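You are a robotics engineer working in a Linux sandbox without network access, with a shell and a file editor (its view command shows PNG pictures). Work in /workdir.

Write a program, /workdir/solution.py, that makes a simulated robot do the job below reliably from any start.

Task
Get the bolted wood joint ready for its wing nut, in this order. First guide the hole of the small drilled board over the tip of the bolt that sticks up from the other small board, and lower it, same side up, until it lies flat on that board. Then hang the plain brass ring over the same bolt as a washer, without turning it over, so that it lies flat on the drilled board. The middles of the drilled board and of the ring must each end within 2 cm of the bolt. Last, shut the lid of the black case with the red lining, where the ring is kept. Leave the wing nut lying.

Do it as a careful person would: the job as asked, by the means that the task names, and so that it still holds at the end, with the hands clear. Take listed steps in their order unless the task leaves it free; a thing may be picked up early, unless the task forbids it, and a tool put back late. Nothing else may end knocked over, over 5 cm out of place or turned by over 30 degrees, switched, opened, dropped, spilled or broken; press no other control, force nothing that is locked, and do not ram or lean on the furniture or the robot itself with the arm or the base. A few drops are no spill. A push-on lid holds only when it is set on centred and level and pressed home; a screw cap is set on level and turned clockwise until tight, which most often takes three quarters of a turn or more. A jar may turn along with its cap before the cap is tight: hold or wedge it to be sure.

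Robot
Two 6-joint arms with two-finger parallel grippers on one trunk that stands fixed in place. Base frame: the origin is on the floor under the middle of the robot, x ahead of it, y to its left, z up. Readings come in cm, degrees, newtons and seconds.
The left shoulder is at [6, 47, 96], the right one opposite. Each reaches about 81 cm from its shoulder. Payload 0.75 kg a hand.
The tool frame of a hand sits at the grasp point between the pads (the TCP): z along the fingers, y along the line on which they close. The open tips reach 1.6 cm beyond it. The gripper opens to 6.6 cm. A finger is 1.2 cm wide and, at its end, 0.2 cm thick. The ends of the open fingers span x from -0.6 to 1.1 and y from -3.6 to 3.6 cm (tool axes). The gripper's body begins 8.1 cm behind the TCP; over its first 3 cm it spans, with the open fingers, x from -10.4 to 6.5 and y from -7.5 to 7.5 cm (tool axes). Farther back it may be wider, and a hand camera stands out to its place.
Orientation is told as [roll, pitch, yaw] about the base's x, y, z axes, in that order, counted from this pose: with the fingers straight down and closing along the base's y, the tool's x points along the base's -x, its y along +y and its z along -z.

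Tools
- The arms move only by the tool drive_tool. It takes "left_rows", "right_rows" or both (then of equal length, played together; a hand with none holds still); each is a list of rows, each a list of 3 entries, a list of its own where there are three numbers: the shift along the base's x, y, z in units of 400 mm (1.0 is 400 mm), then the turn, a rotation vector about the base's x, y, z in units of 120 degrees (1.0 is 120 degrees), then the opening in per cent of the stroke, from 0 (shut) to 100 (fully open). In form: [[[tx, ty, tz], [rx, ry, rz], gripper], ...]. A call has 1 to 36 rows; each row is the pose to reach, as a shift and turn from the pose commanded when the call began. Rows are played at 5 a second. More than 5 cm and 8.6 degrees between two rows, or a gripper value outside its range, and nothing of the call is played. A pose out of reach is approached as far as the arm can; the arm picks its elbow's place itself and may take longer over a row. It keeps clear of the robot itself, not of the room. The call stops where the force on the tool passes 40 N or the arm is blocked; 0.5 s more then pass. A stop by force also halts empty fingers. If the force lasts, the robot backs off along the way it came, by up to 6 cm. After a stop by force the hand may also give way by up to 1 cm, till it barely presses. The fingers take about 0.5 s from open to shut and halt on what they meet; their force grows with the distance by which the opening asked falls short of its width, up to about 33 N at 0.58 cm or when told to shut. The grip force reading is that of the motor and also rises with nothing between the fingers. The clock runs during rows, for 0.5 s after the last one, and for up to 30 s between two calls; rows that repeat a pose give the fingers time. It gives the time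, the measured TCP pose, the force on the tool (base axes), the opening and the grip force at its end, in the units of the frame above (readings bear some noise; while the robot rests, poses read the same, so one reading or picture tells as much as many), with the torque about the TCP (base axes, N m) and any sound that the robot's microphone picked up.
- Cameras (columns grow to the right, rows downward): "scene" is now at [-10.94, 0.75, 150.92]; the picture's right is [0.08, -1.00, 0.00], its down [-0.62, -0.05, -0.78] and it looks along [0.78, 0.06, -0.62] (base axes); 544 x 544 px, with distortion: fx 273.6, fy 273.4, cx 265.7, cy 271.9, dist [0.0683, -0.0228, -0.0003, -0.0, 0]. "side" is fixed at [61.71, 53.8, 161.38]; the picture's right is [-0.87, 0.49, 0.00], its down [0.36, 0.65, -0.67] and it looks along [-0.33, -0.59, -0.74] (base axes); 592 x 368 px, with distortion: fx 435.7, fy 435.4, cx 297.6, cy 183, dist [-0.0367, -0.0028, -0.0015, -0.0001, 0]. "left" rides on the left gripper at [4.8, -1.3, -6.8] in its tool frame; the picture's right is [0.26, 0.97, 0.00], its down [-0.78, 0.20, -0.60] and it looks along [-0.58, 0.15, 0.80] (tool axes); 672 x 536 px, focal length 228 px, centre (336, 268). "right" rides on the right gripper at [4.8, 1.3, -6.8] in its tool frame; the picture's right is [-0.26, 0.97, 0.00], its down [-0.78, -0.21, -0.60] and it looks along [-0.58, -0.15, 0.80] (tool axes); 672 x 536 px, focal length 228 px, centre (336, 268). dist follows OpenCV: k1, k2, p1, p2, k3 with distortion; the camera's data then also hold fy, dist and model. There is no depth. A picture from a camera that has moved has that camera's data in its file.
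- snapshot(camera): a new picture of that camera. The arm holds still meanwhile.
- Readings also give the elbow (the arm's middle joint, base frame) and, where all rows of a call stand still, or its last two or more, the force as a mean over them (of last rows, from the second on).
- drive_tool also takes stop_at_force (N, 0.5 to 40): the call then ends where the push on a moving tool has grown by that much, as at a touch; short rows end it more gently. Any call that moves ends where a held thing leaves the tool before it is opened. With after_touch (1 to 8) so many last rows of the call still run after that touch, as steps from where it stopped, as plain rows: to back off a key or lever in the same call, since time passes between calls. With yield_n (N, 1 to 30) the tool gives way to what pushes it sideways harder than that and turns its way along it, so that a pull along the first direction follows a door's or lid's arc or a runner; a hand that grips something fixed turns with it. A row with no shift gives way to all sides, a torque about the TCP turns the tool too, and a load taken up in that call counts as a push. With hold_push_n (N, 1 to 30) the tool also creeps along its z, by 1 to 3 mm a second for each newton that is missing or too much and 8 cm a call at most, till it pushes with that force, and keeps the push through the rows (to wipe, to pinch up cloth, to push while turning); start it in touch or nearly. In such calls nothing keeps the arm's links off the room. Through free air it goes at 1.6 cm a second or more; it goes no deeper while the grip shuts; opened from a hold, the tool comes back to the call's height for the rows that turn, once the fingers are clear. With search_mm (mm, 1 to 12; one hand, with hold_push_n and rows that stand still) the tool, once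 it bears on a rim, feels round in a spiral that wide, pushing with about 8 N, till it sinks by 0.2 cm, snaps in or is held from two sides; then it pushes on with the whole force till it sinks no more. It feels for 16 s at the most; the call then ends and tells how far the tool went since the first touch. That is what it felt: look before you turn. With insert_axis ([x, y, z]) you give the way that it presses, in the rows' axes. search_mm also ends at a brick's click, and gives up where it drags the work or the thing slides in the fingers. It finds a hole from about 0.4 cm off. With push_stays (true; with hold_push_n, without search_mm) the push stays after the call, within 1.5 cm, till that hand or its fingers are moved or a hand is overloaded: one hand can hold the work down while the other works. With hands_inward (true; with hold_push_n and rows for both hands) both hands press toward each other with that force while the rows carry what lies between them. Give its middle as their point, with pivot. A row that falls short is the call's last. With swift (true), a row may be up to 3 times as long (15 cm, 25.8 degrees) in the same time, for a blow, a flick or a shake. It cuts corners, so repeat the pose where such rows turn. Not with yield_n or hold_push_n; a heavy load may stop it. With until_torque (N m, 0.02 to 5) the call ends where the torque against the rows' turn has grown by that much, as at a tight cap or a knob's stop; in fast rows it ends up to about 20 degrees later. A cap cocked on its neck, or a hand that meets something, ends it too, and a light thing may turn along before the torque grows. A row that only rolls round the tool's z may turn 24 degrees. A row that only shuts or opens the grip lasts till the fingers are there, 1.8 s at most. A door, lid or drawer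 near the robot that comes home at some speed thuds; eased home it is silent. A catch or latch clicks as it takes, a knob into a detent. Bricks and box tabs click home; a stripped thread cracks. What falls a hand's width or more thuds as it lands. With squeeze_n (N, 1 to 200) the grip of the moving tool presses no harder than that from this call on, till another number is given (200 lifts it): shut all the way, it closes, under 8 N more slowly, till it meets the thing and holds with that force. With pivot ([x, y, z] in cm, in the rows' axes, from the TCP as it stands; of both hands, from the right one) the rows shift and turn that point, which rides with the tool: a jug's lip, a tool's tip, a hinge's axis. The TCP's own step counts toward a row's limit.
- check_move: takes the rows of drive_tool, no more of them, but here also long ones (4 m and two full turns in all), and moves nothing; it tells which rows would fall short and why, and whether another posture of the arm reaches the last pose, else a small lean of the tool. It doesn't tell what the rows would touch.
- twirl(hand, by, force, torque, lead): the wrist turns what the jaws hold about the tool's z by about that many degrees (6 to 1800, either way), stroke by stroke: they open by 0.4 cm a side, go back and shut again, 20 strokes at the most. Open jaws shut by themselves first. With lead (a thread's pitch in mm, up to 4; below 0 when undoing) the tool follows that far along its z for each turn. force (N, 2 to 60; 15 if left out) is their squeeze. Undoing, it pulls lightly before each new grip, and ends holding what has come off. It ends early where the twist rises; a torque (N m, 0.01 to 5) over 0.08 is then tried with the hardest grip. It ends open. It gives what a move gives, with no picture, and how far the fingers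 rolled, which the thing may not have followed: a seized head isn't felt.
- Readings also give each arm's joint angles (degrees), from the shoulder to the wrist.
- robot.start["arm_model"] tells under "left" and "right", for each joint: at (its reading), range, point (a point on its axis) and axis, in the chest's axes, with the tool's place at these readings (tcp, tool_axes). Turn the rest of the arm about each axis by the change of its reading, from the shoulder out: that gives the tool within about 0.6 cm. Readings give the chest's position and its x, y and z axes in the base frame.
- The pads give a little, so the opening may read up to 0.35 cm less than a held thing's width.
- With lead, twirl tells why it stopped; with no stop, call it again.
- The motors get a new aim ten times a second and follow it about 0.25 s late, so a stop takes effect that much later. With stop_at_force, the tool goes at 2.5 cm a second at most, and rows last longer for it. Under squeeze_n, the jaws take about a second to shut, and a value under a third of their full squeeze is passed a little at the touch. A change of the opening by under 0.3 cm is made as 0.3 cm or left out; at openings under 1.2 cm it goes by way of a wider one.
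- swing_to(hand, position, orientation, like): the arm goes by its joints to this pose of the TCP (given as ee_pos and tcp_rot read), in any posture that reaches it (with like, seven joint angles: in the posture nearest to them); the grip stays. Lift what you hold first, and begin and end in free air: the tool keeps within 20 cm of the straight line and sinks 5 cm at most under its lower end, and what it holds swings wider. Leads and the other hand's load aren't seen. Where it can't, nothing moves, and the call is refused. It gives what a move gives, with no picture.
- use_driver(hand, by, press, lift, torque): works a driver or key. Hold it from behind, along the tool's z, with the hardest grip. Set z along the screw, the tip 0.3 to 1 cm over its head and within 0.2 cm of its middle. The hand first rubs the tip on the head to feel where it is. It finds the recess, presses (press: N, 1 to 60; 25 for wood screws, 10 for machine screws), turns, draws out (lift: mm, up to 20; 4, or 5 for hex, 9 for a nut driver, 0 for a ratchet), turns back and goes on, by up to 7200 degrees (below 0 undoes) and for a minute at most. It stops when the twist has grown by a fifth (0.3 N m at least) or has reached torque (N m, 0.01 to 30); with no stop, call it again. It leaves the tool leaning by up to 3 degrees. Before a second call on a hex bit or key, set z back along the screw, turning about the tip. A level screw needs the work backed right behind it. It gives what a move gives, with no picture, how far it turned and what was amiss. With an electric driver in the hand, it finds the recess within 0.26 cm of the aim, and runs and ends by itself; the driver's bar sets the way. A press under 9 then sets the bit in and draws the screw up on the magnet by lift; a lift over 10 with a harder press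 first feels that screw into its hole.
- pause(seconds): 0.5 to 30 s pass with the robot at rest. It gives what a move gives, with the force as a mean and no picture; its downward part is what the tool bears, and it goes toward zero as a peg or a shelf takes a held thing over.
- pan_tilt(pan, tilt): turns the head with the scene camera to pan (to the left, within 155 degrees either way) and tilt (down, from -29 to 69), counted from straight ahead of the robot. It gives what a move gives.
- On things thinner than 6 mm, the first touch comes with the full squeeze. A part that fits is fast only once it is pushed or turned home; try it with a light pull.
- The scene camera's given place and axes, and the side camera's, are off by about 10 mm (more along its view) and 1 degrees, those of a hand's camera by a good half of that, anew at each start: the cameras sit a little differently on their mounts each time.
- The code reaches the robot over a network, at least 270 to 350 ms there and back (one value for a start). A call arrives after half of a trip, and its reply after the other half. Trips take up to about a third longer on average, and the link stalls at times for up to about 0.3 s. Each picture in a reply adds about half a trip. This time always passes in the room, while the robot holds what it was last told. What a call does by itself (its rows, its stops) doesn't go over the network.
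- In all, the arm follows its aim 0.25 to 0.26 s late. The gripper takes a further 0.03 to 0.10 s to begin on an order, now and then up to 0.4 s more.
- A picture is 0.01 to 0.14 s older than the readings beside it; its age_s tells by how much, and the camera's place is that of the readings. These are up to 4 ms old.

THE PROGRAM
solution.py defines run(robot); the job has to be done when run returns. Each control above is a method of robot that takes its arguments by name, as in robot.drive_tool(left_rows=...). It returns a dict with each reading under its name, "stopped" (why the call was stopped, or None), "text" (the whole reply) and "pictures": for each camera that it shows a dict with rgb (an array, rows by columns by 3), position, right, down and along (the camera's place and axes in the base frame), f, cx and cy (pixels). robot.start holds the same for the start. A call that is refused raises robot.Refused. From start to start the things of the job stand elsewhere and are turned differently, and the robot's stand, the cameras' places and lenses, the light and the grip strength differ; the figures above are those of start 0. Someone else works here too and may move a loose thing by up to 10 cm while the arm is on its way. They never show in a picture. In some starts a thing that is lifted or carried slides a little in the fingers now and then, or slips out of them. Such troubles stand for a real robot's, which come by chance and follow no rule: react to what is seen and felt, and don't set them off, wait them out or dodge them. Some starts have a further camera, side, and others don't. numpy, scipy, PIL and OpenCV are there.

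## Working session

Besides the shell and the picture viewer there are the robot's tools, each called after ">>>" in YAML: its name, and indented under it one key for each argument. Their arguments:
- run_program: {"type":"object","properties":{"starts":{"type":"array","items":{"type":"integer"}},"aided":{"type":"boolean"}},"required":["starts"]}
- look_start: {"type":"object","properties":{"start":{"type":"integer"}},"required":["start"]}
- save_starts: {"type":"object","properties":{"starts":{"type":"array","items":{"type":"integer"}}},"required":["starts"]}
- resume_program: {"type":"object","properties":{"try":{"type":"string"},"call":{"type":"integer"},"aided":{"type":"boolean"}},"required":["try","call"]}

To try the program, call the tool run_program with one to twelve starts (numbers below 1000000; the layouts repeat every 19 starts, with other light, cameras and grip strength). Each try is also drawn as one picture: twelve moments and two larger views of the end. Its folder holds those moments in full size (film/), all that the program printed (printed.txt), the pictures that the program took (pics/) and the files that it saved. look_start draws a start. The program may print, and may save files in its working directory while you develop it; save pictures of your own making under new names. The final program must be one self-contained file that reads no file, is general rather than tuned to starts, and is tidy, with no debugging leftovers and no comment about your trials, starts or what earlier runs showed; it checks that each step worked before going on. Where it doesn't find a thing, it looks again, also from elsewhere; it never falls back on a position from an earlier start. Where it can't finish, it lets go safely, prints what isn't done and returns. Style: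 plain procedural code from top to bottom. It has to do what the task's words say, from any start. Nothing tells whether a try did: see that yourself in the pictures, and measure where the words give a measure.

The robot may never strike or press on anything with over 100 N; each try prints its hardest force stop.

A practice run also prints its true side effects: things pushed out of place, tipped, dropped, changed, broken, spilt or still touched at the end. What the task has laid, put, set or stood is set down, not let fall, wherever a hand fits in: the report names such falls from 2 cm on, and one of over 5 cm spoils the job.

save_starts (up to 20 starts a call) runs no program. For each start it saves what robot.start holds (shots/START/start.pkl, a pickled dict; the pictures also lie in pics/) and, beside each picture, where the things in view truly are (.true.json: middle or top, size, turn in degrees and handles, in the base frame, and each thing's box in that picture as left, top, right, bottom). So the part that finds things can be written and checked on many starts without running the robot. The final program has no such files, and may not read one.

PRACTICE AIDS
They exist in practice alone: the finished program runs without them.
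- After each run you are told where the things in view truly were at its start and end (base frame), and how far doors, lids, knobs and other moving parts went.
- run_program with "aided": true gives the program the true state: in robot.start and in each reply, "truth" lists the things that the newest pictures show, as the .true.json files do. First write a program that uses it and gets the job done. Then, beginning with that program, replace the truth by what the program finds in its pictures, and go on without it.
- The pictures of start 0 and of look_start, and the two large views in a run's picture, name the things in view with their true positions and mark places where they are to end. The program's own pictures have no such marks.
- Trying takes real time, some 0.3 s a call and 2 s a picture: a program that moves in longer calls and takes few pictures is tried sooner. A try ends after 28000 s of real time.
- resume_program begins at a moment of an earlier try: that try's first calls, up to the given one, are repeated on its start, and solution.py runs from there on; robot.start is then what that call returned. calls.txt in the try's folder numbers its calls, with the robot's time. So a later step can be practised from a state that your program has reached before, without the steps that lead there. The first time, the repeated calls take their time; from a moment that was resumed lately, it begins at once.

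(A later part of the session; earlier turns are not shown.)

```bash
cd /workdir; cat > summ.py <<'E'
import json,glob,pickle,sys
for s in range(19):
    T={}
    for f in glob.glob(f'shots/{s}/pics/*.true.json'):
        for t in json.load(open(f))['things']: T[t['name']]=t
    st=pickle.load(open(f'shots/{s}/start.pkl','rb'))
    print('==',s, list(st['pictures']), st['left_ee_pos'],st['right_ee_pos'],st['chest position'],st['head pan, tilt'])
    for n in ['drilled board','board with bolt','brass ring','buffing pad','red-lined case','red-lined case lid','wing nut']:
        t=T.get(n)
        if t: print('   ',n,{k:v for k,v in t.items() if k not in('name','box','moves')})
    print('    others',[(n,t['centre']) for n,t in T.items() if n not in ['drilled board','board with bolt','brass ring','buffing pad','red-lined case','red-lined case lid','wing nut']])
E
python3 summ.py
```

```text
== 0 ['scene', 'right', 'left', 'side'] [28.42, 5.94, 110.56] [26.07, -12.79, 110.69] [-0.01, 0.0, 96.0] [4.4, 38.4]
    drilled board {'centre': [39.1, 24.4, 80.9], 'size': [5.0, 14.0, 1.9], 'yaw': -90.0, 'tilt': 0, 'foot_top_z': [80.0, 81.9]}
    board with bolt {'centre': [44.4, 6.4, 83.1], 'size': [16.0, 5.0, 6.2], 'yaw': 22.0, 'tilt': 0, 'foot_top_z': [80.0, 86.2]}
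    brass ring {'centre': [37.9, -10.3, 85.4], 'size': [5.5, 5.6, 1.1], 'yaw': -90.0, 'tilt': 0, 'foot_top_z': [84.9, 86.0]}
    buffing pad {'centre': [37.9, -10.3, 82.9], 'size': [5.6, 5.6, 5.0], 'yaw': -90.0, 'tilt': 0, 'foot_top_z': [80.4, 85.4]}
    red-lined case {'centre': [42.0, -14.8, 82.5], 'size': [20.4, 15.4, 5.0], 'yaw': -93.0, 'tilt': 0, 'foot_top_z': [80.0, 85.0]}
    red-lined case lid {'centre': [52.7, -15.4, 92.2], 'handles': [[53.9, -15.4, 100.1]], 'axis': [0.05, 1.0, 0.0], 'pivot': [49.7, -15.2, 85.0], 'now': 104.0, 'shut_open': [0.0, 104.0]}
    wing nut {'centre': [57.0, 13.0, 81.0], 'size': [4.1, 1.7, 2.1], 'yaw': -90.0, 'tilt': 0, 'foot_top_z': [80.0, 82.1]}
    others [('cleaner spray trigger', [41.7, -30.1, 102.6]), ('weed control spray trigger', [50.9, -29.5, 102.6]), ('cleaner spray bottle', [39.3, -32.8, 93.5]), ('coiled black cable', [43.8, -18.4, 81.6]), ('weed control spray bottle', [48.5, -32.2, 93.5]), ('glue bottle cap', [30.8, -48.3, 91.1]), ('small screwdriver', [52.7, 31.2, 82.0]), ('glue bottle', [30.8, -48.3, 86.2]), ('smoked plastic case lid', [69.9, -12.2, 104.3])]
== 1 ['scene', 'right', 'left', 'side'] [27.71, 8.81, 113.24] [33.9, -24.58, 110.7] [0.01, -0.01, 95.98] [-1.0, 36.5]
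    drilled board {'centre': [44.2, 20.6, 80.9], 'size': [5.0, 14.0, 1.9], 'yaw': -90.0, 'tilt': 0, 'foot_top_z': [80.0, 81.9]}
    board with bolt {'centre': [49.9, 4.2, 83.1], 'size': [16.0, 5.0, 6.2], 'yaw': -50.0, 'tilt': 0, 'foot_top_z': [80.0, 86.2]}
    brass ring {'centre': [42.9, -15.3, 85.4], 'size': [5.5, 5.6, 1.1], 'yaw': -90.0, 'tilt': 0, 'foot_top_z': [84.9, 86.0]}
    buffing pad {'centre': [42.9, -15.3, 82.9], 'size': [5.6, 5.6, 5.0], 'yaw': -90.0, 'tilt': 0, 'foot_top_z': [80.4, 85.4]}
    red-lined case {'centre': [47.0, -19.8, 82.5], 'size': [20.4, 15.4, 5.0], 'yaw': -93.0, 'tilt': 0, 'foot_top_z': [80.0, 85.0]}
    red-lined case lid {'centre': [57.7, -20.4, 92.2], 'handles': [[58.9, -20.4, 100.1]], 'axis': [0.05, 1.0, 0.0], 'pivot': [54.7, -20.2, 85.0], 'now': 104.0, 'shut_open': [0.0, 104.0]}
    others [('cleaner spray trigger', [46.7, -35.1, 102.6]), ('weed control spray trigger', [55.9, -34.5, 102.6]), ('cleaner spray bottle', [44.3, -37.8, 93.5]), ('weed control spray bottle', [53.5, -37.2, 93.5]), ('coiled black cable', [48.8, -23.4, 81.6]), ('glue bottle cap', [35.8, -53.3, 91.1]), ('glue bottle', [35.8, -53.3, 86.2]), ('putty tin', [46.3, -58.5, 90.8]), ('smoked plastic case lid', [74.9, -17.1, 104.3]), ('steel rod', [50.3, -61.2, 97.2])]
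== 2 ['scene', 'right', 'left', 'side'] [27.83, 8.16, 110.54] [33.91, -24.57, 110.74] [0.0, 0.0, 96.01] [-13.8, 54.3]
    drilled board {'centre': [42.2, 16.3, 80.9], 'size': [5.0, 14.0, 1.9], 'yaw': -90.0, 'tilt': 0, 'foot_top_z': [80.0, 81.9]}
    board with bolt {'centre': [39.2, 4.8, 83.1], 'size': [16.0, 5.0, 6.2], 'yaw': 30.0, 'tilt': 0, 'foot_top_z': [80.0, 86.2]}
    brass ring {'centre': [37.9, -15.3, 85.4], 'size': [5.5, 5.6, 1.1], 'yaw': -90.0, 'tilt': 0, 'foot_top_z': [84.9, 86.0]}
    buffing pad {'centre': [37.9, -15.3, 82.9], 'size': [5.6, 5.6, 5.0], 'yaw': -90.0, 'tilt': 0, 'foot_top_z': [80.4, 85.4]}
    red-lined case {'centre': [42.0, -19.8, 82.5], 'size': [20.4, 15.4, 5.0], 'yaw': -93.0, 'tilt': 0, 'foot_top_z': [80.0, 85.0]}
    red-lined case lid {'centre': [52.7, -20.4, 92.2], 'handles': [[53.9, -20.4, 100.1]], 'axis': [0.05, 1.0, 0.0], 'pivot': [49.7, -20.2, 85.0], 'now': 104.0, 'shut_open': [0.0, 104.0]}
    others [('cleaner spray trigger', [41.7, -35.1, 102.6]), ('weed control spray trigger', [50.9, -34.5, 102.6]), ('cleaner spray bottle', [39.3, -37.8, 93.5]), ('weed control spray bottle', [48.5, -37.2, 93.5]), ('coiled black cable', [43.8, -23.4, 81.6]), ('glue bottle cap', [30.8, -53.3, 91.1]), ('smoked plastic case lid', [69.9, -17.1, 104.3]), ('smoked plastic case', [70.0, -17.1, 101.0]), ('glue bottle', [30.8, -53.3, 86.2]), ('50 mm bolt', [59.9, -21.6, 80.9])]
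== 3 ['scene', 'right', 'left', 'side'] [28.49, 5.55, 110.57] [28.83, -20.59, 115.39] [-0.02, 0.0, 96.01] [-14.0, 52.2]
    drilled board {'centre': [37.3, 19.0, 80.9], 'size': [5.0, 14.0, 1.9], 'yaw': -90.0, 'tilt': 0, 'foot_top_z': [80.0, 81.9]}
    board with bolt {'centre': [39.6, 4.6, 83.1], 'size': [16.0, 5.0, 6.2], 'yaw': -95.0, 'tilt': 0, 'foot_top_z': [80.0, 86.2]}
    brass ring {'centre': [37.9, -15.3, 85.4], 'size': [5.5, 5.6, 1.1], 'yaw': -90.0, 'tilt': 0, 'foot_top_z': [84.9, 86.0]}
    buffing pad {'centre': [37.9, -15.3, 82.9], 'size': [5.6, 5.6, 5.0], 'yaw': -90.0, 'tilt': 0, 'foot_top_z': [80.4, 85.4]}
    red-lined case {'centre': [42.0, -19.8, 82.5], 'size': [20.4, 15.4, 5.0], 'yaw': -93.0, 'tilt': 0, 'foot_top_z': [80.0, 85.0]}
    red-lined case lid {'centre': [52.7, -20.4, 92.2], 'handles': [[53.9, -20.4, 100.1]], 'axis': [0.05, 1.0, 0.0], 'pivot': [49.7, -20.2, 85.0], 'now': 104.0, 'shut_open': [0.0, 104.0]}
    wing nut {'centre': [57.0, 8.0, 81.0], 'size': [4.1, 1.7, 2.1], 'yaw': -90.0, 'tilt': 0, 'foot_top_z': [80.0, 82.1]}
    others [('cleaner spray trigger', [41.7, -35.1, 102.6]), ('weed control spray trigger', [50.9, -34.5, 102.6]), ('cleaner spray bottle', [39.3, -37.8, 93.5]), ('weed control spray bottle', [48.5, -37.2, 93.5]), ('coiled black cable', [43.8, -23.4, 81.6]), ('glue bottle cap', [30.8, -53.3, 91.1]), ('small screwdriver', [52.7, 26.2, 82.0]), ('smoked plastic case lid', [69.9, -17.2, 104.3]), ('pliers handle', [48.7, 28.6, 80.4])]
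== 4 ['scene', 'right', 'left', 'side'] [28.2, 6.84, 110.54] [33.59, -24.97, 110.75] [-0.01, 0.0, 95.99] [0.3, 39.6]
    drilled board {'centre': [41.4, 21.0, 80.9], 'size': [5.0, 14.0, 1.9], 'yaw': -90.0, 'tilt': 0, 'foot_top_z': [80.0, 81.9]}
    board with bolt {'centre': [39.1, 6.2, 83.1], 'size': [16.0, 5.0, 6.2], 'yaw': -84.0, 'tilt': 0, 'foot_top_z': [80.0, 86.2]}
    brass ring {'centre': [37.9, -15.3, 85.4], 'size': [5.5, 5.6, 1.1], 'yaw': -90.0, 'tilt': 0, 'foot_top_z': [84.9, 86.0]}
    buffing pad {'centre': [37.9, -15.3, 82.9], 'size': [5.6, 5.6, 5.0], 'yaw': -90.0, 'tilt': 0, 'foot_top_z': [80.4, 85.4]}
    red-lined case {'centre': [42.0, -19.8, 82.5], 'size': [20.4, 15.4, 5.0], 'yaw': -93.0, 'tilt': 0, 'foot_top_z': [80.0, 85.0]}
    red-lined case lid {'centre': [52.7, -20.4, 92.2], 'handles': [[53.9, -20.4, 100.1]], 'axis': [0.05, 1.0, 0.0], 'pivot': [49.7, -20.2, 85.0], 'now': 104.0, 'shut_open': [0.0, 104.0]}
    others [('cleaner spray trigger', [41.7, -35.1, 102.6]), ('weed control spray trigger', [50.9, -34.5, 102.6]), ('cleaner spray bottle', [39.3, -37.8, 93.5]), ('weed control spray bottle', [48.5, -37.2, 93.5]), ('coiled black cable', [43.8, -23.4, 81.6]), ('glue bottle cap', [30.8, -53.3, 91.1]), ('smoked plastic case lid', [69.9, -17.1, 104.3]), ('glue bottle', [30.8, -53.3, 86.2]), ('smoked plastic case', [70.0, -17.1, 101.0]), ('putty tin', [41.3, -58.5, 90.8])]
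== 5 ['scene', 'right', 'left', 'side'] [28.49, 5.64, 110.57] [33.86, -24.52, 110.72] [-0.0, -0.01, 95.99] [-11.7, 48.5]
    drilled board {'centre': [35.3, 15.3, 80.9], 'size': [5.0, 14.0, 1.9], 'yaw': -90.0, 'tilt': 0, 'foot_top_z': [80.0, 81.9]}
    board with bolt {'centre': [34.0, -1.9, 83.1], 'size': [16.0, 5.0, 6.2], 'yaw': 5.0, 'tilt': 0, 'foot_top_z': [80.0, 86.2]}
    brass ring {'centre': [32.9, -15.3, 85.4], 'size': [5.5, 5.6, 1.1], 'yaw': -90.0, 'tilt': 0, 'foot_top_z': [84.9, 86.0]}
    buffing pad {'centre': [32.9, -15.3, 82.9], 'size': [5.6, 5.6, 5.0], 'yaw': -90.0, 'tilt': 0, 'foot_top_z': [80.4, 85.4]}
    red-lined case {'centre': [37.0, -19.8, 82.5], 'size': [20.4, 15.4, 5.0], 'yaw': -93.0, 'tilt': 0, 'foot_top_z': [80.0, 85.0]}
    red-lined case lid {'centre': [47.7, -20.4, 92.2], 'handles': [[48.9, -20.4, 100.1]], 'axis': [0.05, 1.0, 0.0], 'pivot': [44.7, -20.2, 85.0], 'now': 104.0, 'shut_open': [0.0, 104.0]}
    others [('cleaner spray trigger', [36.7, -35.1, 102.6]), ('weed control spray trigger', [45.9, -34.5, 102.6]), ('cleaner spray bottle', [34.3, -37.8, 93.5]), ('weed control spray bottle', [43.5, -37.2, 93.5]), ('coiled black cable', [38.8, -23.4, 81.6]), ('smoked plastic case lid', [64.9, -17.2, 104.3]), ('smoked plastic case', [65.0, -17.2, 101.0]), ('glue bottle cap', [26.1, -53.3, 91.1]), ('clear storage box lid', [68.5, -21.5, 99.0]), ('tape roll', [65.5, -27.5, 90.2])]
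== 6 ['scene', 'right', 'left', 'side'] [28.56, 5.27, 110.59] [28.26, -21.48, 115.68] [0.0, 0.0, 95.99] [-4.0, 45.2]
    drilled board {'centre': [39.9, 20.4, 80.9], 'size': [5.0, 14.0, 1.9], 'yaw': -90.0, 'tilt': 0, 'foot_top_z': [80.0, 81.9]}
    board with bolt {'centre': [44.6, 5.7, 83.1], 'size': [16.0, 5.0, 6.2], 'yaw': -80.0, 'tilt': 0, 'foot_top_z': [80.0, 86.2]}
    brass ring {'centre': [37.9, -15.3, 85.4], 'size': [5.5, 5.6, 1.1], 'yaw': -90.0, 'tilt': 0, 'foot_top_z': [84.9, 86.0]}
    buffing pad {'centre': [37.9, -15.3, 82.9], 'size': [5.6, 5.6, 5.0], 'yaw': -90.0, 'tilt': 0, 'foot_top_z': [80.4, 85.4]}
    red-lined case {'centre': [42.0, -19.8, 82.5], 'size': [20.4, 15.4, 5.0], 'yaw': -93.0, 'tilt': 0, 'foot_top_z': [80.0, 85.0]}
    red-lined case lid {'centre': [52.7, -20.4, 92.2], 'handles': [[53.9, -20.4, 100.1]], 'axis': [0.05, 1.0, 0.0], 'pivot': [49.7, -20.2, 85.0], 'now': 104.0, 'shut_open': [0.0, 104.0]}
    wing nut {'centre': [57.0, 8.0, 81.0], 'size': [4.1, 1.7, 2.1], 'yaw': -90.0, 'tilt': 0, 'foot_top_z': [80.0, 82.1]}
    others [('cleaner spray trigger', [41.7, -35.1, 102.6]), ('weed control spray trigger', [50.9, -34.5, 102.6]), ('cleaner spray bottle', [39.3, -37.8, 93.5]), ('weed control spray bottle', [48.5, -37.2, 93.5]), ('coiled black cable', [43.8, -23.4, 81.6]), ('glue bottle cap', [30.8, -53.3, 91.1]), ('small screwdriver', [52.7, 26.2, 82.0]), ('pliers handle', [48.7, 28.6, 80.4]), ('pliers', [48.5, 30.5, 80.4])]
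== 7 ['scene', 'right', 'left', 'side'] [27.74, 8.62, 110.61] [30.2, -18.46, 110.7] [0.0, -0.01, 96.0] [6.9, 45.6]
    drilled board {'centre': [39.6, 23.1, 80.9], 'size': [5.0, 14.0, 1.9], 'yaw': -90.0, 'tilt': 0, 'foot_top_z': [80.0, 81.9]}
    board with bolt {'centre': [44.6, 13.0, 83.1], 'size': [16.0, 5.0, 6.2], 'yaw': -173.0, 'tilt': 0, 'foot_top_z': [80.0, 86.2]}
    brass ring {'centre': [37.9, -10.3, 85.4], 'size': [5.5, 5.6, 1.1], 'yaw': -90.0, 'tilt': 0, 'foot_top_z': [84.9, 86.0]}
    buffing pad {'centre': [37.9, -10.3, 82.9], 'size': [5.6, 5.6, 5.0], 'yaw': -90.0, 'tilt': 0, 'foot_top_z': [80.4, 85.4]}
    red-lined case {'centre': [42.0, -14.8, 82.5], 'size': [20.4, 15.4, 5.0], 'yaw': -93.0, 'tilt': 0, 'foot_top_z': [80.0, 85.0]}
    red-lined case lid {'centre': [52.7, -15.4, 92.2], 'handles': [[53.9, -15.4, 100.1]], 'axis': [0.05, 1.0, 0.0], 'pivot': [49.7, -15.2, 85.0], 'now': 104.0, 'shut_open': [0.0, 104.0]}
    wing nut {'centre': [57.0, 13.0, 81.0], 'size': [4.1, 1.7, 2.1], 'yaw': -90.0, 'tilt': 0, 'foot_top_z': [80.0, 82.1]}
    others [('cleaner spray trigger', [41.7, -30.1, 102.6]), ('weed control spray trigger', [50.9, -29.5, 102.6]), ('cleaner spray bottle', [39.3, -32.8, 93.5]), ('weed control spray bottle', [48.5, -32.2, 93.5]), ('coiled black cable', [43.8, -18.4, 81.6]), ('glue bottle cap', [30.8, -48.3, 91.1]), ('glue bottle', [30.8, -48.3, 86.2]), ('smoked plastic case lid', [69.9, -12.1, 104.3]), ('smoked plastic case', [70.0, -12.1, 101.0])]
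== 8 ['scene', 'right', 'left', 'side'] [28.26, 6.75, 110.55] [33.75, -24.78, 110.73] [-0.01, -0.0, 95.99] [-2.0, 42.5]
    drilled board {'centre': [43.4, 14.2, 80.9], 'size': [5.0, 14.0, 1.9], 'yaw': -90.0, 'tilt': 0, 'foot_top_z': [80.0, 81.9]}
    board with bolt {'centre': [47.1, 2.7, 83.1], 'size': [16.0, 5.0, 6.2], 'yaw': 162.0, 'tilt': 0, 'foot_top_z': [80.0, 86.2]}
    brass ring {'centre': [42.9, -10.3, 85.4], 'size': [5.5, 5.6, 1.1], 'yaw': -90.0, 'tilt': 0, 'foot_top_z': [84.9, 86.0]}
    buffing pad {'centre': [42.9, -10.3, 82.9], 'size': [5.6, 5.6, 5.0], 'yaw': -90.0, 'tilt': 0, 'foot_top_z': [80.4, 85.4]}
    red-lined case {'centre': [47.0, -14.8, 82.5], 'size': [20.4, 15.4, 5.0], 'yaw': -93.0, 'tilt': 0, 'foot_top_z': [80.0, 85.0]}
    red-lined case lid {'centre': [57.7, -15.4, 92.2], 'handles': [[58.9, -15.4, 100.1]], 'axis': [0.05, 1.0, 0.0], 'pivot': [54.7, -15.2, 85.0], 'now': 104.0, 'shut_open': [0.0, 104.0]}
    others [('cleaner spray trigger', [46.7, -30.1, 102.6]), ('weed control spray trigger', [55.9, -29.5, 102.6]), ('cleaner spray bottle', [44.3, -32.8, 93.5]), ('weed control spray bottle', [53.5, -32.2, 93.5]), ('glue bottle cap', [35.8, -48.3, 91.1]), ('coiled black cable', [48.8, -18.4, 81.6]), ('glue bottle', [35.8, -48.3, 86.2]), ('putty tin', [46.3, -53.5, 90.8]), ('steel rod', [50.3, -56.2, 97.2]), ('wax tin', [45.3, -53.5, 85.0])]
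== 9 ['scene', 'right', 'left', 'side'] [37.23, 66.03, 109.12] [29.97, -18.88, 110.73] [-0.0, 0.0, 96.0] [1.0, 46.2]
    drilled board {'centre': [55.5, 15.3, 80.9], 'size': [5.0, 14.0, 1.9], 'yaw': -90.0, 'tilt': 0, 'foot_top_z': [80.0, 81.9]}
    board with bolt {'centre': [46.2, 0.6, 83.1], 'size': [16.0, 5.0, 6.2], 'yaw': 58.0, 'tilt': 0, 'foot_top_z': [80.0, 86.2]}
    brass ring {'centre': [42.9, -15.3, 85.4], 'size': [5.5, 5.6, 1.1], 'yaw': -90.0, 'tilt': 0, 'foot_top_z': [84.9, 86.0]}
    buffing pad {'centre': [42.9, -15.3, 82.9], 'size': [5.6, 5.6, 5.0], 'yaw': -90.0, 'tilt': 0, 'foot_top_z': [80.4, 85.4]}
    red-lined case {'centre': [47.0, -19.8, 82.5], 'size': [20.4, 15.4, 5.0], 'yaw': -93.0, 'tilt': 0, 'foot_top_z': [80.0, 85.0]}
    red-lined case lid {'centre': [57.7, -20.4, 92.2], 'handles': [[58.9, -20.4, 100.1]], 'axis': [0.05, 1.0, 0.0], 'pivot': [54.7, -20.2, 85.0], 'now': 104.0, 'shut_open': [0.0, 104.0]}
    others [('cleaner spray trigger', [46.7, -35.1, 102.6]), ('hand drill crank', [48.6, 59.2, 84.9]), ('right case latch', [41.0, 84.4, 87.2]), ('hand drill chuck', [45.8, 63.5, 81.7]), ('flaring tool', [51.9, 69.7, 82.5]), ('weed control spray trigger', [55.9, -34.5, 102.6]), ('cleaner spray bottle', [44.3, -37.8, 93.5]), ('hand drill', [48.0, 50.6, 81.8]), ('drill cord', [47.0, 78.5, 79.4]), ('coiled black cable', [48.8, -23.4, 81.6])]
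== 10 ['scene', 'right', 'left', 'side'] [28.83, 3.6, 110.47] [33.96, -24.44, 110.76] [0.01, -0.0, 95.98] [-12.5, 47.1]
    drilled board {'centre': [44.2, 18.6, 80.9], 'size': [5.0, 14.0, 1.9], 'yaw': -90.0, 'tilt': 0, 'foot_top_z': [80.0, 81.9]}
    board with bolt {'centre': [47.0, 3.2, 83.1], 'size': [16.0, 5.0, 6.2], 'yaw': -7.0, 'tilt': 0, 'foot_top_z': [80.0, 86.2]}
    brass ring {'centre': [42.9, -15.3, 85.4], 'size': [5.5, 5.6, 1.1], 'yaw': -90.0, 'tilt': 0, 'foot_top_z': [84.9, 86.0]}
    buffing pad {'centre': [42.9, -15.3, 82.9], 'size': [5.6, 5.6, 5.0], 'yaw': -90.0, 'tilt': 0, 'foot_top_z': [80.4, 85.4]}
    red-lined case {'centre': [47.0, -19.8, 82.5], 'size': [20.4, 15.4, 5.0], 'yaw': -93.0, 'tilt': 0, 'foot_top_z': [80.0, 85.0]}
    red-lined case lid {'centre': [57.7, -20.4, 92.2], 'handles': [[58.9, -20.4, 100.1]], 'axis': [0.05, 1.0, 0.0], 'pivot': [54.7, -20.2, 85.0], 'now': 104.0, 'shut_open': [0.0, 104.0]}
    others [('cleaner spray trigger', [46.7, -35.1, 102.6]), ('weed control spray trigger', [55.9, -34.5, 102.6]), ('cleaner spray bottle', [44.3, -37.8, 93.5]), ('weed control spray bottle', [53.5, -37.2, 93.5]), ('coiled black cable', [48.8, -23.4, 81.6]), ('glue bottle cap', [35.8, -53.3, 91.1]), ('glue bottle', [35.8, -53.3, 86.2]), ('putty tin', [46.3, -58.5, 90.8]), ('smoked plastic case lid', [74.9, -17.1, 104.3]), ('steel rod', [50.3, -61.2, 97.2])]
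== 11 ['scene', 'right', 'left', 'side'] [27.16, 10.27, 112.95] [29.91, -18.9, 110.69] [-0.02, 0.0, 96.0] [-6.2, 53.5]
    drilled board {'centre': [38.6, 25.2, 80.9], 'size': [5.0, 14.0, 1.9], 'yaw': -90.0, 'tilt': 0, 'foot_top_z': [80.0, 81.9]}
    board with bolt {'centre': [41.0, 10.3, 83.1], 'size': [16.0, 5.0, 6.2], 'yaw': 103.0, 'tilt': 0, 'foot_top_z': [80.0, 86.2]}
    brass ring {'centre': [37.9, -10.3, 85.4], 'size': [5.5, 5.6, 1.1], 'yaw': -90.0, 'tilt': 0, 'foot_top_z': [84.9, 86.0]}
    buffing pad {'centre': [37.9, -10.3, 82.9], 'size': [5.6, 5.6, 5.0], 'yaw': -90.0, 'tilt': 0, 'foot_top_z': [80.4, 85.4]}
    red-lined case {'centre': [42.0, -14.8, 82.5], 'size': [20.4, 15.4, 5.0], 'yaw': -93.0, 'tilt': 0, 'foot_top_z': [80.0, 85.0]}
    red-lined case lid {'centre': [52.7, -15.4, 92.2], 'handles': [[53.9, -15.4, 100.1]], 'axis': [0.05, 1.0, 0.0], 'pivot': [49.7, -15.2, 85.0], 'now': 104.0, 'shut_open': [0.0, 104.0]}
    others [('cleaner spray trigger', [41.7, -30.1, 102.6]), ('weed control spray trigger', [50.9, -29.5, 102.6]), ('cleaner spray bottle', [39.3, -32.8, 93.5]), ('weed control spray bottle', [48.5, -32.2, 93.5]), ('coiled black cable', [43.8, -18.4, 81.6]), ('glue bottle cap', [30.8, -48.3, 91.1]), ('glue bottle', [30.8, -48.3, 86.2]), ('smoked plastic case lid', [69.9, -12.1, 104.3]), ('putty tin', [41.3, -53.5, 90.8]), ('smoked plastic case', [70.0, -12.1, 101.0])]
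== 12 ['scene', 'right', 'left', 'side'] [27.49, 9.47, 110.67] [30.42, -18.28, 110.69] [-0.0, -0.01, 96.01] [-8.5, 51.7]
    drilled board {'centre': [38.7, 23.9, 80.9], 'size': [5.0, 14.0, 1.9], 'yaw': -90.0, 'tilt': 0, 'foot_top_z': [80.0, 81.9]}
    board with bolt {'centre': [42.4, 7.1, 83.1], 'size': [16.0, 5.0, 6.2], 'yaw': -72.0, 'tilt': 0, 'foot_top_z': [80.0, 86.2]}
    brass ring {'centre': [37.9, -10.3, 85.4], 'size': [5.5, 5.6, 1.1], 'yaw': -90.0, 'tilt': 0, 'foot_top_z': [84.9, 86.0]}
    buffing pad {'centre': [37.9, -10.3, 82.9], 'size': [5.6, 5.6, 5.0], 'yaw': -90.0, 'tilt': 0, 'foot_top_z': [80.4, 85.4]}
    red-lined case {'centre': [42.0, -14.8, 82.5], 'size': [20.4, 15.4, 5.0], 'yaw': -93.0, 'tilt': 0, 'foot_top_z': [80.0, 85.0]}
    red-lined case lid {'centre': [52.7, -15.4, 92.2], 'handles': [[53.9, -15.4, 100.1]], 'axis': [0.05, 1.0, 0.0], 'pivot': [49.7, -15.2, 85.0], 'now': 104.0, 'shut_open': [0.0, 104.0]}
    wing nut {'centre': [57.0, 13.0, 81.0], 'size': [4.1, 1.7, 2.1], 'yaw': -90.0, 'tilt': 0, 'foot_top_z': [80.0, 82.1]}
    others [('cleaner spray trigger', [41.7, -30.1, 102.6]), ('weed control spray trigger', [50.9, -29.5, 102.6]), ('cleaner spray bottle', [39.3, -32.8, 93.5]), ('weed control spray bottle', [48.5, -32.2, 93.5]), ('coiled black cable', [43.8, -18.4, 81.6]), ('glue bottle cap', [30.8, -48.3, 91.1]), ('glue bottle', [30.8, -48.3, 86.2]), ('smoked plastic case lid', [69.9, -12.1, 104.3]), ('smoked plastic case', [70.0, -12.1, 101.0])]
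== 13 ['scene', 'right', 'left', 'side'] [28.27, 6.78, 110.54] [30.55, -17.85, 110.69] [-0.0, 0.01, 95.99] [-11.6, 48.9]
    drilled board {'centre': [39.1, 20.9, 80.9], 'size': [5.0, 14.0, 1.9], 'yaw': -90.0, 'tilt': 0, 'foot_top_z': [80.0, 81.9]}
    board with bolt {'centre': [45.7, 10.2, 83.1], 'size': [16.0, 5.0, 6.2], 'yaw': -33.0, 'tilt': 0, 'foot_top_z': [80.0, 86.2]}
    brass ring {'centre': [37.9, -10.3, 85.4], 'size': [5.5, 5.6, 1.1], 'yaw': -90.0, 'tilt': 0, 'foot_top_z': [84.9, 86.0]}
    buffing pad {'centre': [37.9, -10.3, 82.9], 'size': [5.6, 5.6, 5.0], 'yaw': -90.0, 'tilt': 0, 'foot_top_z': [80.4, 85.4]}
    red-lined case {'centre': [42.0, -14.8, 82.5], 'size': [20.4, 15.4, 5.0], 'yaw': -93.0, 'tilt': 0, 'foot_top_z': [80.0, 85.0]}
    red-lined case lid {'centre': [52.7, -15.4, 92.2], 'handles': [[53.9, -15.4, 100.1]], 'axis': [0.05, 1.0, 0.0], 'pivot': [49.7, -15.2, 85.0], 'now': 104.0, 'shut_open': [0.0, 104.0]}
    wing nut {'centre': [57.0, 13.0, 81.0], 'size': [4.1, 1.7, 2.1], 'yaw': -90.0, 'tilt': 0, 'foot_top_z': [80.0, 82.1]}
    others [('cleaner spray trigger', [41.7, -30.1, 102.6]), ('weed control spray trigger', [50.9, -29.5, 102.6]), ('cleaner spray bottle', [39.3, -32.8, 93.5]), ('weed control spray bottle', [48.5, -32.2, 93.5]), ('coiled black cable', [43.8, -18.4, 81.6]), ('glue bottle cap', [30.8, -48.3, 91.1]), ('glue bottle', [30.8, -48.3, 86.2]), ('smoked plastic case lid', [69.9, -12.1, 104.3]), ('smoked plastic case', [70.0, -12.1, 101.0])]
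== 14 ['scene', 'right', 'left', 'side'] [27.39, 9.72, 110.66] [30.98, -17.25, 110.7] [0.02, 0.02, 96.0] [-7.4, 55.2]
    drilled board {'centre': [42.0, 21.2, 80.9], 'size': [5.0, 14.0, 1.9], 'yaw': -90.0, 'tilt': 0, 'foot_top_z': [80.0, 81.9]}
    board with bolt {'centre': [43.1, 7.4, 83.1], 'size': [16.0, 5.0, 6.2], 'yaw': -95.0, 'tilt': 0, 'foot_top_z': [80.0, 86.2]}
    brass ring {'centre': [37.9, -10.3, 85.4], 'size': [5.5, 5.6, 1.1], 'yaw': -90.0, 'tilt': 0, 'foot_top_z': [84.9, 86.0]}
    buffing pad {'centre': [37.9, -10.3, 82.9], 'size': [5.6, 5.6, 5.0], 'yaw': -90.0, 'tilt': 0, 'foot_top_z': [80.4, 85.4]}
    red-lined case {'centre': [42.0, -14.8, 82.5], 'size': [20.4, 15.4, 5.0], 'yaw': -93.0, 'tilt': 0, 'foot_top_z': [80.0, 85.0]}
    red-lined case lid {'centre': [52.7, -15.4, 92.2], 'handles': [[53.9, -15.4, 100.1]], 'axis': [0.05, 1.0, 0.0], 'pivot': [49.7, -15.2, 85.0], 'now': 104.0, 'shut_open': [0.0, 104.0]}
    wing nut {'centre': [57.0, 13.0, 81.0], 'size': [4.1, 1.7, 2.1], 'yaw': -90.0, 'tilt': 0, 'foot_top_z': [80.0, 82.1]}
    others [('cleaner spray trigger', [41.7, -30.1, 102.6]), ('weed control spray trigger', [50.9, -29.5, 102.6]), ('cleaner spray bottle', [39.3, -32.8, 93.5]), ('weed control spray bottle', [48.5, -32.2, 93.5]), ('coiled black cable', [43.8, -18.4, 81.6]), ('glue bottle cap', [30.8, -48.3, 91.1]), ('smoked plastic case lid', [69.9, -12.1, 104.3]), ('glue bottle', [30.8, -48.3, 86.2]), ('smoked plastic case', [70.0, -12.1, 101.0])]
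== 15 ['scene', 'right', 'left', 'side'] [27.32, 9.94, 113.62] [31.09, -17.05, 110.75] [-0.0, 0.01, 95.99] [-1.1, 47.5]
    drilled board {'centre': [53.3, 19.4, 80.9], 'size': [5.0, 14.0, 1.9], 'yaw': -90.0, 'tilt': 0, 'foot_top_z': [80.0, 81.9]}
    board with bolt {'centre': [41.2, 5.6, 83.1], 'size': [16.0, 5.0, 6.2], 'yaw': 93.0, 'tilt': 0, 'foot_top_z': [80.0, 86.2]}
    brass ring {'centre': [37.9, -10.3, 85.4], 'size': [5.5, 5.6, 1.1], 'yaw': -90.0, 'tilt': 0, 'foot_top_z': [84.9, 86.0]}
    buffing pad {'centre': [37.9, -10.3, 82.9], 'size': [5.6, 5.6, 5.0], 'yaw': -90.0, 'tilt': 0, 'foot_top_z': [80.4, 85.4]}
    red-lined case {'centre': [42.0, -14.8, 82.5], 'size': [20.4, 15.4, 5.0], 'yaw': -93.0, 'tilt': 0, 'foot_top_z': [80.0, 85.0]}
    red-lined case lid {'centre': [52.7, -15.4, 92.2], 'handles': [[53.9, -15.4, 100.1]], 'axis': [0.05, 1.0, 0.0], 'pivot': [49.7, -15.2, 85.0], 'now': 104.0, 'shut_open': [0.0, 104.0]}
    others [('cleaner spray trigger', [41.7, -30.1, 102.6]), ('weed control spray trigger', [50.9, -29.5, 102.6]), ('cleaner spray bottle', [39.3, -32.8, 93.5]), ('weed control spray bottle', [48.5, -32.2, 93.5]), ('coiled black cable', [43.8, -18.4, 81.6]), ('glue bottle cap', [30.8, -48.3, 91.1]), ('smoked plastic case lid', [69.9, -12.1, 104.3]), ('glue bottle', [30.8, -48.3, 86.2]), ('smoked plastic case', [70.0, -12.1, 101.0]), ('50 mm bolt', [59.9, -16.6, 80.9])]
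== 16 ['scene', 'right', 'left', 'side'] [27.45, 9.26, 110.67] [29.22, -20.06, 110.76] [0.0, -0.0, 95.99] [-3.3, 47.8]
    drilled board {'centre': [41.4, 18.5, 80.9], 'size': [5.0, 14.0, 1.9], 'yaw': -90.0, 'tilt': 0, 'foot_top_z': [80.0, 81.9]}
    board with bolt {'centre': [42.4, 2.9, 83.1], 'size': [16.0, 5.0, 6.2], 'yaw': 176.0, 'tilt': 0, 'foot_top_z': [80.0, 86.2]}
    brass ring {'centre': [37.9, -10.3, 85.4], 'size': [5.5, 5.6, 1.1], 'yaw': -90.0, 'tilt': 0, 'foot_top_z': [84.9, 86.0]}
    buffing pad {'centre': [37.9, -10.3, 82.9], 'size': [5.6, 5.6, 5.0], 'yaw': -90.0, 'tilt': 0, 'foot_top_z': [80.4, 85.4]}
    red-lined case {'centre': [42.0, -14.8, 82.5], 'size': [20.4, 15.4, 5.0], 'yaw': -93.0, 'tilt': 0, 'foot_top_z': [80.0, 85.0]}
    red-lined case lid {'centre': [52.7, -15.4, 92.2], 'handles': [[53.9, -15.4, 100.1]], 'axis': [0.05, 1.0, 0.0], 'pivot': [49.7, -15.2, 85.0], 'now': 104.0, 'shut_open': [0.0, 104.0]}
    others [('cleaner spray trigger', [41.7, -30.1, 102.6]), ('weed control spray trigger', [50.9, -29.5, 102.6]), ('cleaner spray bottle', [39.3, -32.8, 93.5]), ('weed control spray bottle', [48.5, -32.2, 93.5]), ('coiled black cable', [43.8, -18.4, 81.6]), ('glue bottle cap', [30.8, -48.3, 91.1]), ('glue bottle', [30.8, -48.3, 86.2]), ('putty tin', [41.3, -53.5, 90.8]), ('steel rod', [45.3, -56.2, 97.2]), ('small screwdriver', [52.7, 31.2, 82.0])]
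== 17 ['scene', 'right', 'left', 'side'] [26.91, 10.92, 110.6] [29.69, -19.34, 110.72] [-0.01, 0.01, 96.0] [6.1, 41.6]
    drilled board {'centre': [45.7, 23.2, 80.9], 'size': [5.0, 14.0, 1.9], 'yaw': -90.0, 'tilt': 0, 'foot_top_z': [80.0, 81.9]}
    board with bolt {'centre': [51.9, 5.9, 83.1], 'size': [16.0, 5.0, 6.2], 'yaw': -123.0, 'tilt': 0, 'foot_top_z': [80.0, 86.2]}
    brass ring {'centre': [42.9, -10.3, 85.4], 'size': [5.5, 5.6, 1.1], 'yaw': -90.0, 'tilt': 0, 'foot_top_z': [84.9, 86.0]}
    buffing pad {'centre': [42.9, -10.3, 82.9], 'size': [5.6, 5.6, 5.0], 'yaw': -90.0, 'tilt': 0, 'foot_top_z': [80.4, 85.4]}
    red-lined case {'centre': [47.0, -14.8, 82.5], 'size': [20.4, 15.4, 5.0], 'yaw': -93.0, 'tilt': 0, 'foot_top_z': [80.0, 85.0]}
    red-lined case lid {'centre': [57.7, -15.4, 92.2], 'handles': [[58.9, -15.4, 100.1]], 'axis': [0.05, 1.0, 0.0], 'pivot': [54.7, -15.2, 85.0], 'now': 104.0, 'shut_open': [0.0, 104.0]}
    others [('cleaner spray trigger', [46.7, -30.1, 102.6]), ('cleaner spray bottle', [44.3, -32.8, 93.5]), ('weed control spray trigger', [55.9, -29.5, 102.6]), ('weed control spray bottle', [53.5, -32.2, 93.5]), ('coiled black cable', [48.8, -18.4, 81.6]), ('glue bottle cap', [35.8, -48.3, 91.1]), ('glue bottle', [35.8, -48.3, 86.2]), ('putty tin', [46.3, -53.5, 90.8]), ('steel rod', [50.3, -56.2, 97.2]), ('small screwdriver', [57.7, 31.2, 82.0])]
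== 18 ['scene', 'right', 'left', 'side'] [28.01, 7.68, 110.62] [29.62, -19.38, 110.69] [0.01, -0.01, 96.02] [0.1, 52.6]
    drilled board {'centre': [46.2, 18.5, 80.9], 'size': [5.0, 14.0, 1.9], 'yaw': -90.0, 'tilt': 0, 'foot_top_z': [80.0, 81.9]}
    board with bolt {'centre': [47.5, 3.0, 83.1], 'size': [16.0, 5.0, 6.2], 'yaw': 84.0, 'tilt': 0, 'foot_top_z': [80.0, 86.2]}
    brass ring {'centre': [42.9, -15.3, 85.4], 'size': [5.5, 5.6, 1.1], 'yaw': -90.0, 'tilt': 0, 'foot_top_z': [84.9, 86.0]}
    buffing pad {'centre': [42.9, -15.3, 82.9], 'size': [5.6, 5.6, 5.0], 'yaw': -90.0, 'tilt': 0, 'foot_top_z': [80.4, 85.4]}
    red-lined case {'centre': [47.0, -19.8, 82.5], 'size': [20.4, 15.4, 5.0], 'yaw': -93.0, 'tilt': 0, 'foot_top_z': [80.0, 85.0]}
    red-lined case lid {'centre': [57.7, -20.4, 92.2], 'handles': [[58.9, -20.4, 100.1]], 'axis': [0.05, 1.0, 0.0], 'pivot': [54.7, -20.2, 85.0], 'now': 104.0, 'shut_open': [0.0, 104.0]}
    wing nut {'centre': [62.0, 8.0, 81.0], 'size': [4.1, 1.7, 2.1], 'yaw': -90.0, 'tilt': 0, 'foot_top_z': [80.0, 82.1]}
    others [('cleaner spray trigger', [46.7, -35.1, 102.6]), ('weed control spray trigger', [55.9, -34.5, 102.6]), ('cleaner spray bottle', [44.3, -37.8, 93.5]), ('coiled black cable', [48.8, -23.4, 81.6]), ('weed control spray bottle', [53.5, -37.2, 93.5]), ('glue bottle cap', [35.8, -53.3, 91.1]), ('small screwdriver', [57.7, 26.2, 82.0]), ('glue bottle', [35.8, -53.3, 86.2]), ('pliers handle', [53.7, 28.6, 80.4])]
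```

```bash
cd /workdir; mkdir -p v; cat > mont.py <<'E'
import cv2,sys,numpy as np
def mont(ims,cols,out,scale=1):
    h=max(i.shape[0] for i in ims); w=max(i.shape[1] for i in ims)
    rows=(len(ims)+cols-1)//cols
    M=np.zeros((rows*h,cols*w,3),np.uint8)
    for k,i in enumerate(ims):
        M[(k//cols)*h:(k//cols)*h+i.shape[0],(k%cols)*w:(k%cols)*w+i.shape[1]]=i
    if scale!=1: M=cv2.resize(M,None,fx=scale,fy=scale,interpolation=cv2.INTER_AREA if scale<1 else cv2.INTER_CUBIC)
    cv2.imwrite(out,M)
if __name__=='__main__':
    out=sys.argv[1]; cols=int(sys.argv[2]); sc=float(sys.argv[3])
    mont([cv2.imread(f) for f in sys.argv[4:]],cols,out,sc)
E
python3 mont.py v/a.png 2 1 shots/0/pics/000_left.png shots/0/pics/000_right.png shots/0/pics/000_scene.png shots/0/pics/000_side.png
python3 mont.py v/b.png 3 0.9 shots/{1,2,3,5,9,15}/pics/000_left.png
```

```text
(no output)
```

View /workdir/v/a.png

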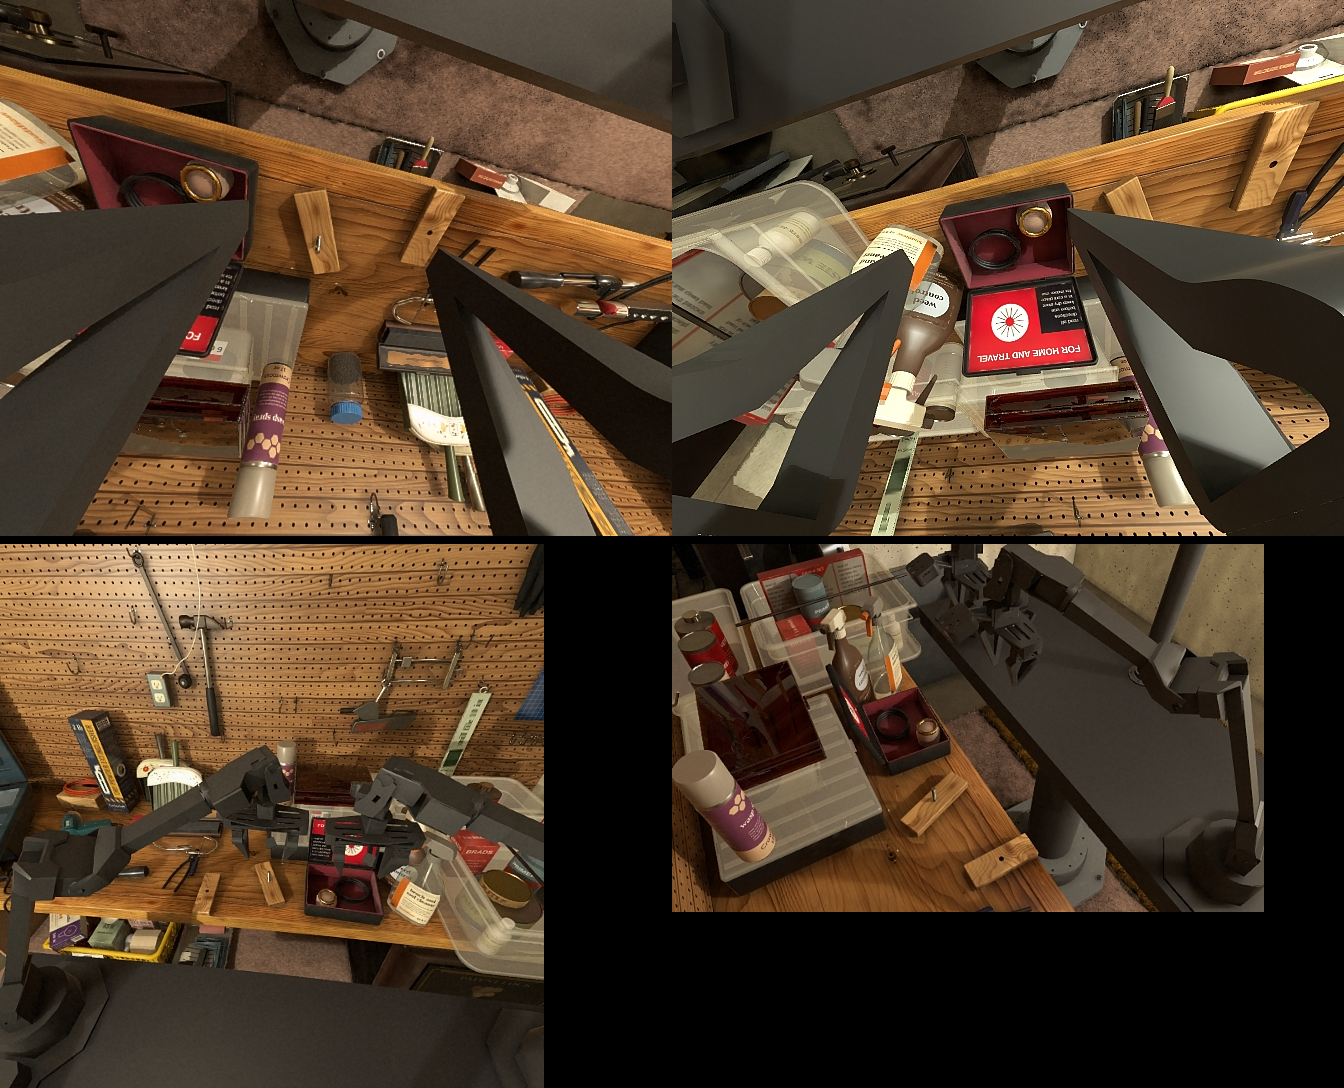

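View /workdir/v/b.png

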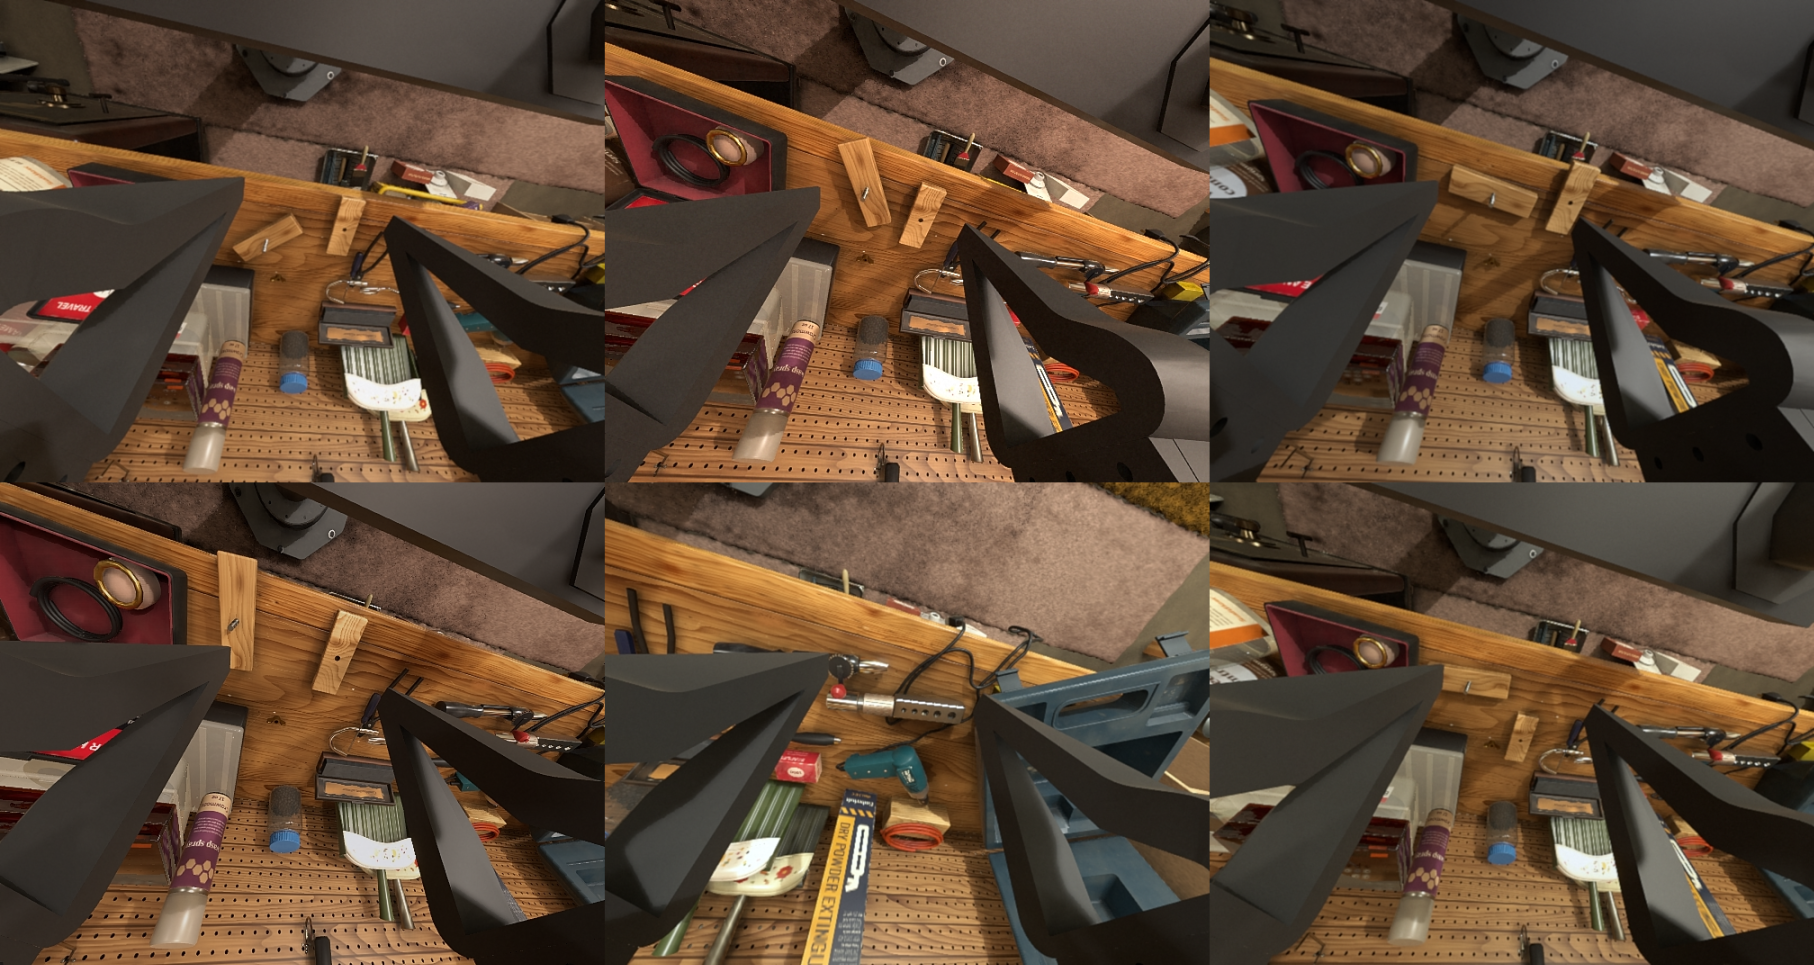

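```bash
cd /workdir; cat > zoom.py <<'E'
import cv2,json,sys,numpy as np
from mont import mont
name=sys.argv[1]; cams=sys.argv[2].split(','); starts=[int(a) for a in sys.argv[3].split(',')]
ims=[]
for s in starts:
    for c in cams:
        T={t['name']:t for t in json.load(open(f'shots/{s}/pics/000_{c}.true.json'))['things']}
        if name in T and 'box' in T[name]:
            l,t,r,b=T[name]['box']; im=cv2.imread(f'shots/{s}/pics/000_{c}.png')
            cx,cy=(l+r)/2,(t+b)/2; h=max(r-l,b-t)*0.65
            k=400/(2*h)
            ims.append(cv2.warpAffine(im,np.array([[k,0,200-k*cx],[0,k,200-k*cy]]),(400,400),flags=cv2.INTER_CUBIC))
mont(ims,4,'v/z.png')
E
python3 zoom.py "drilled board" left,right,side,scene 0,5,12
```

```text
(no output)
```

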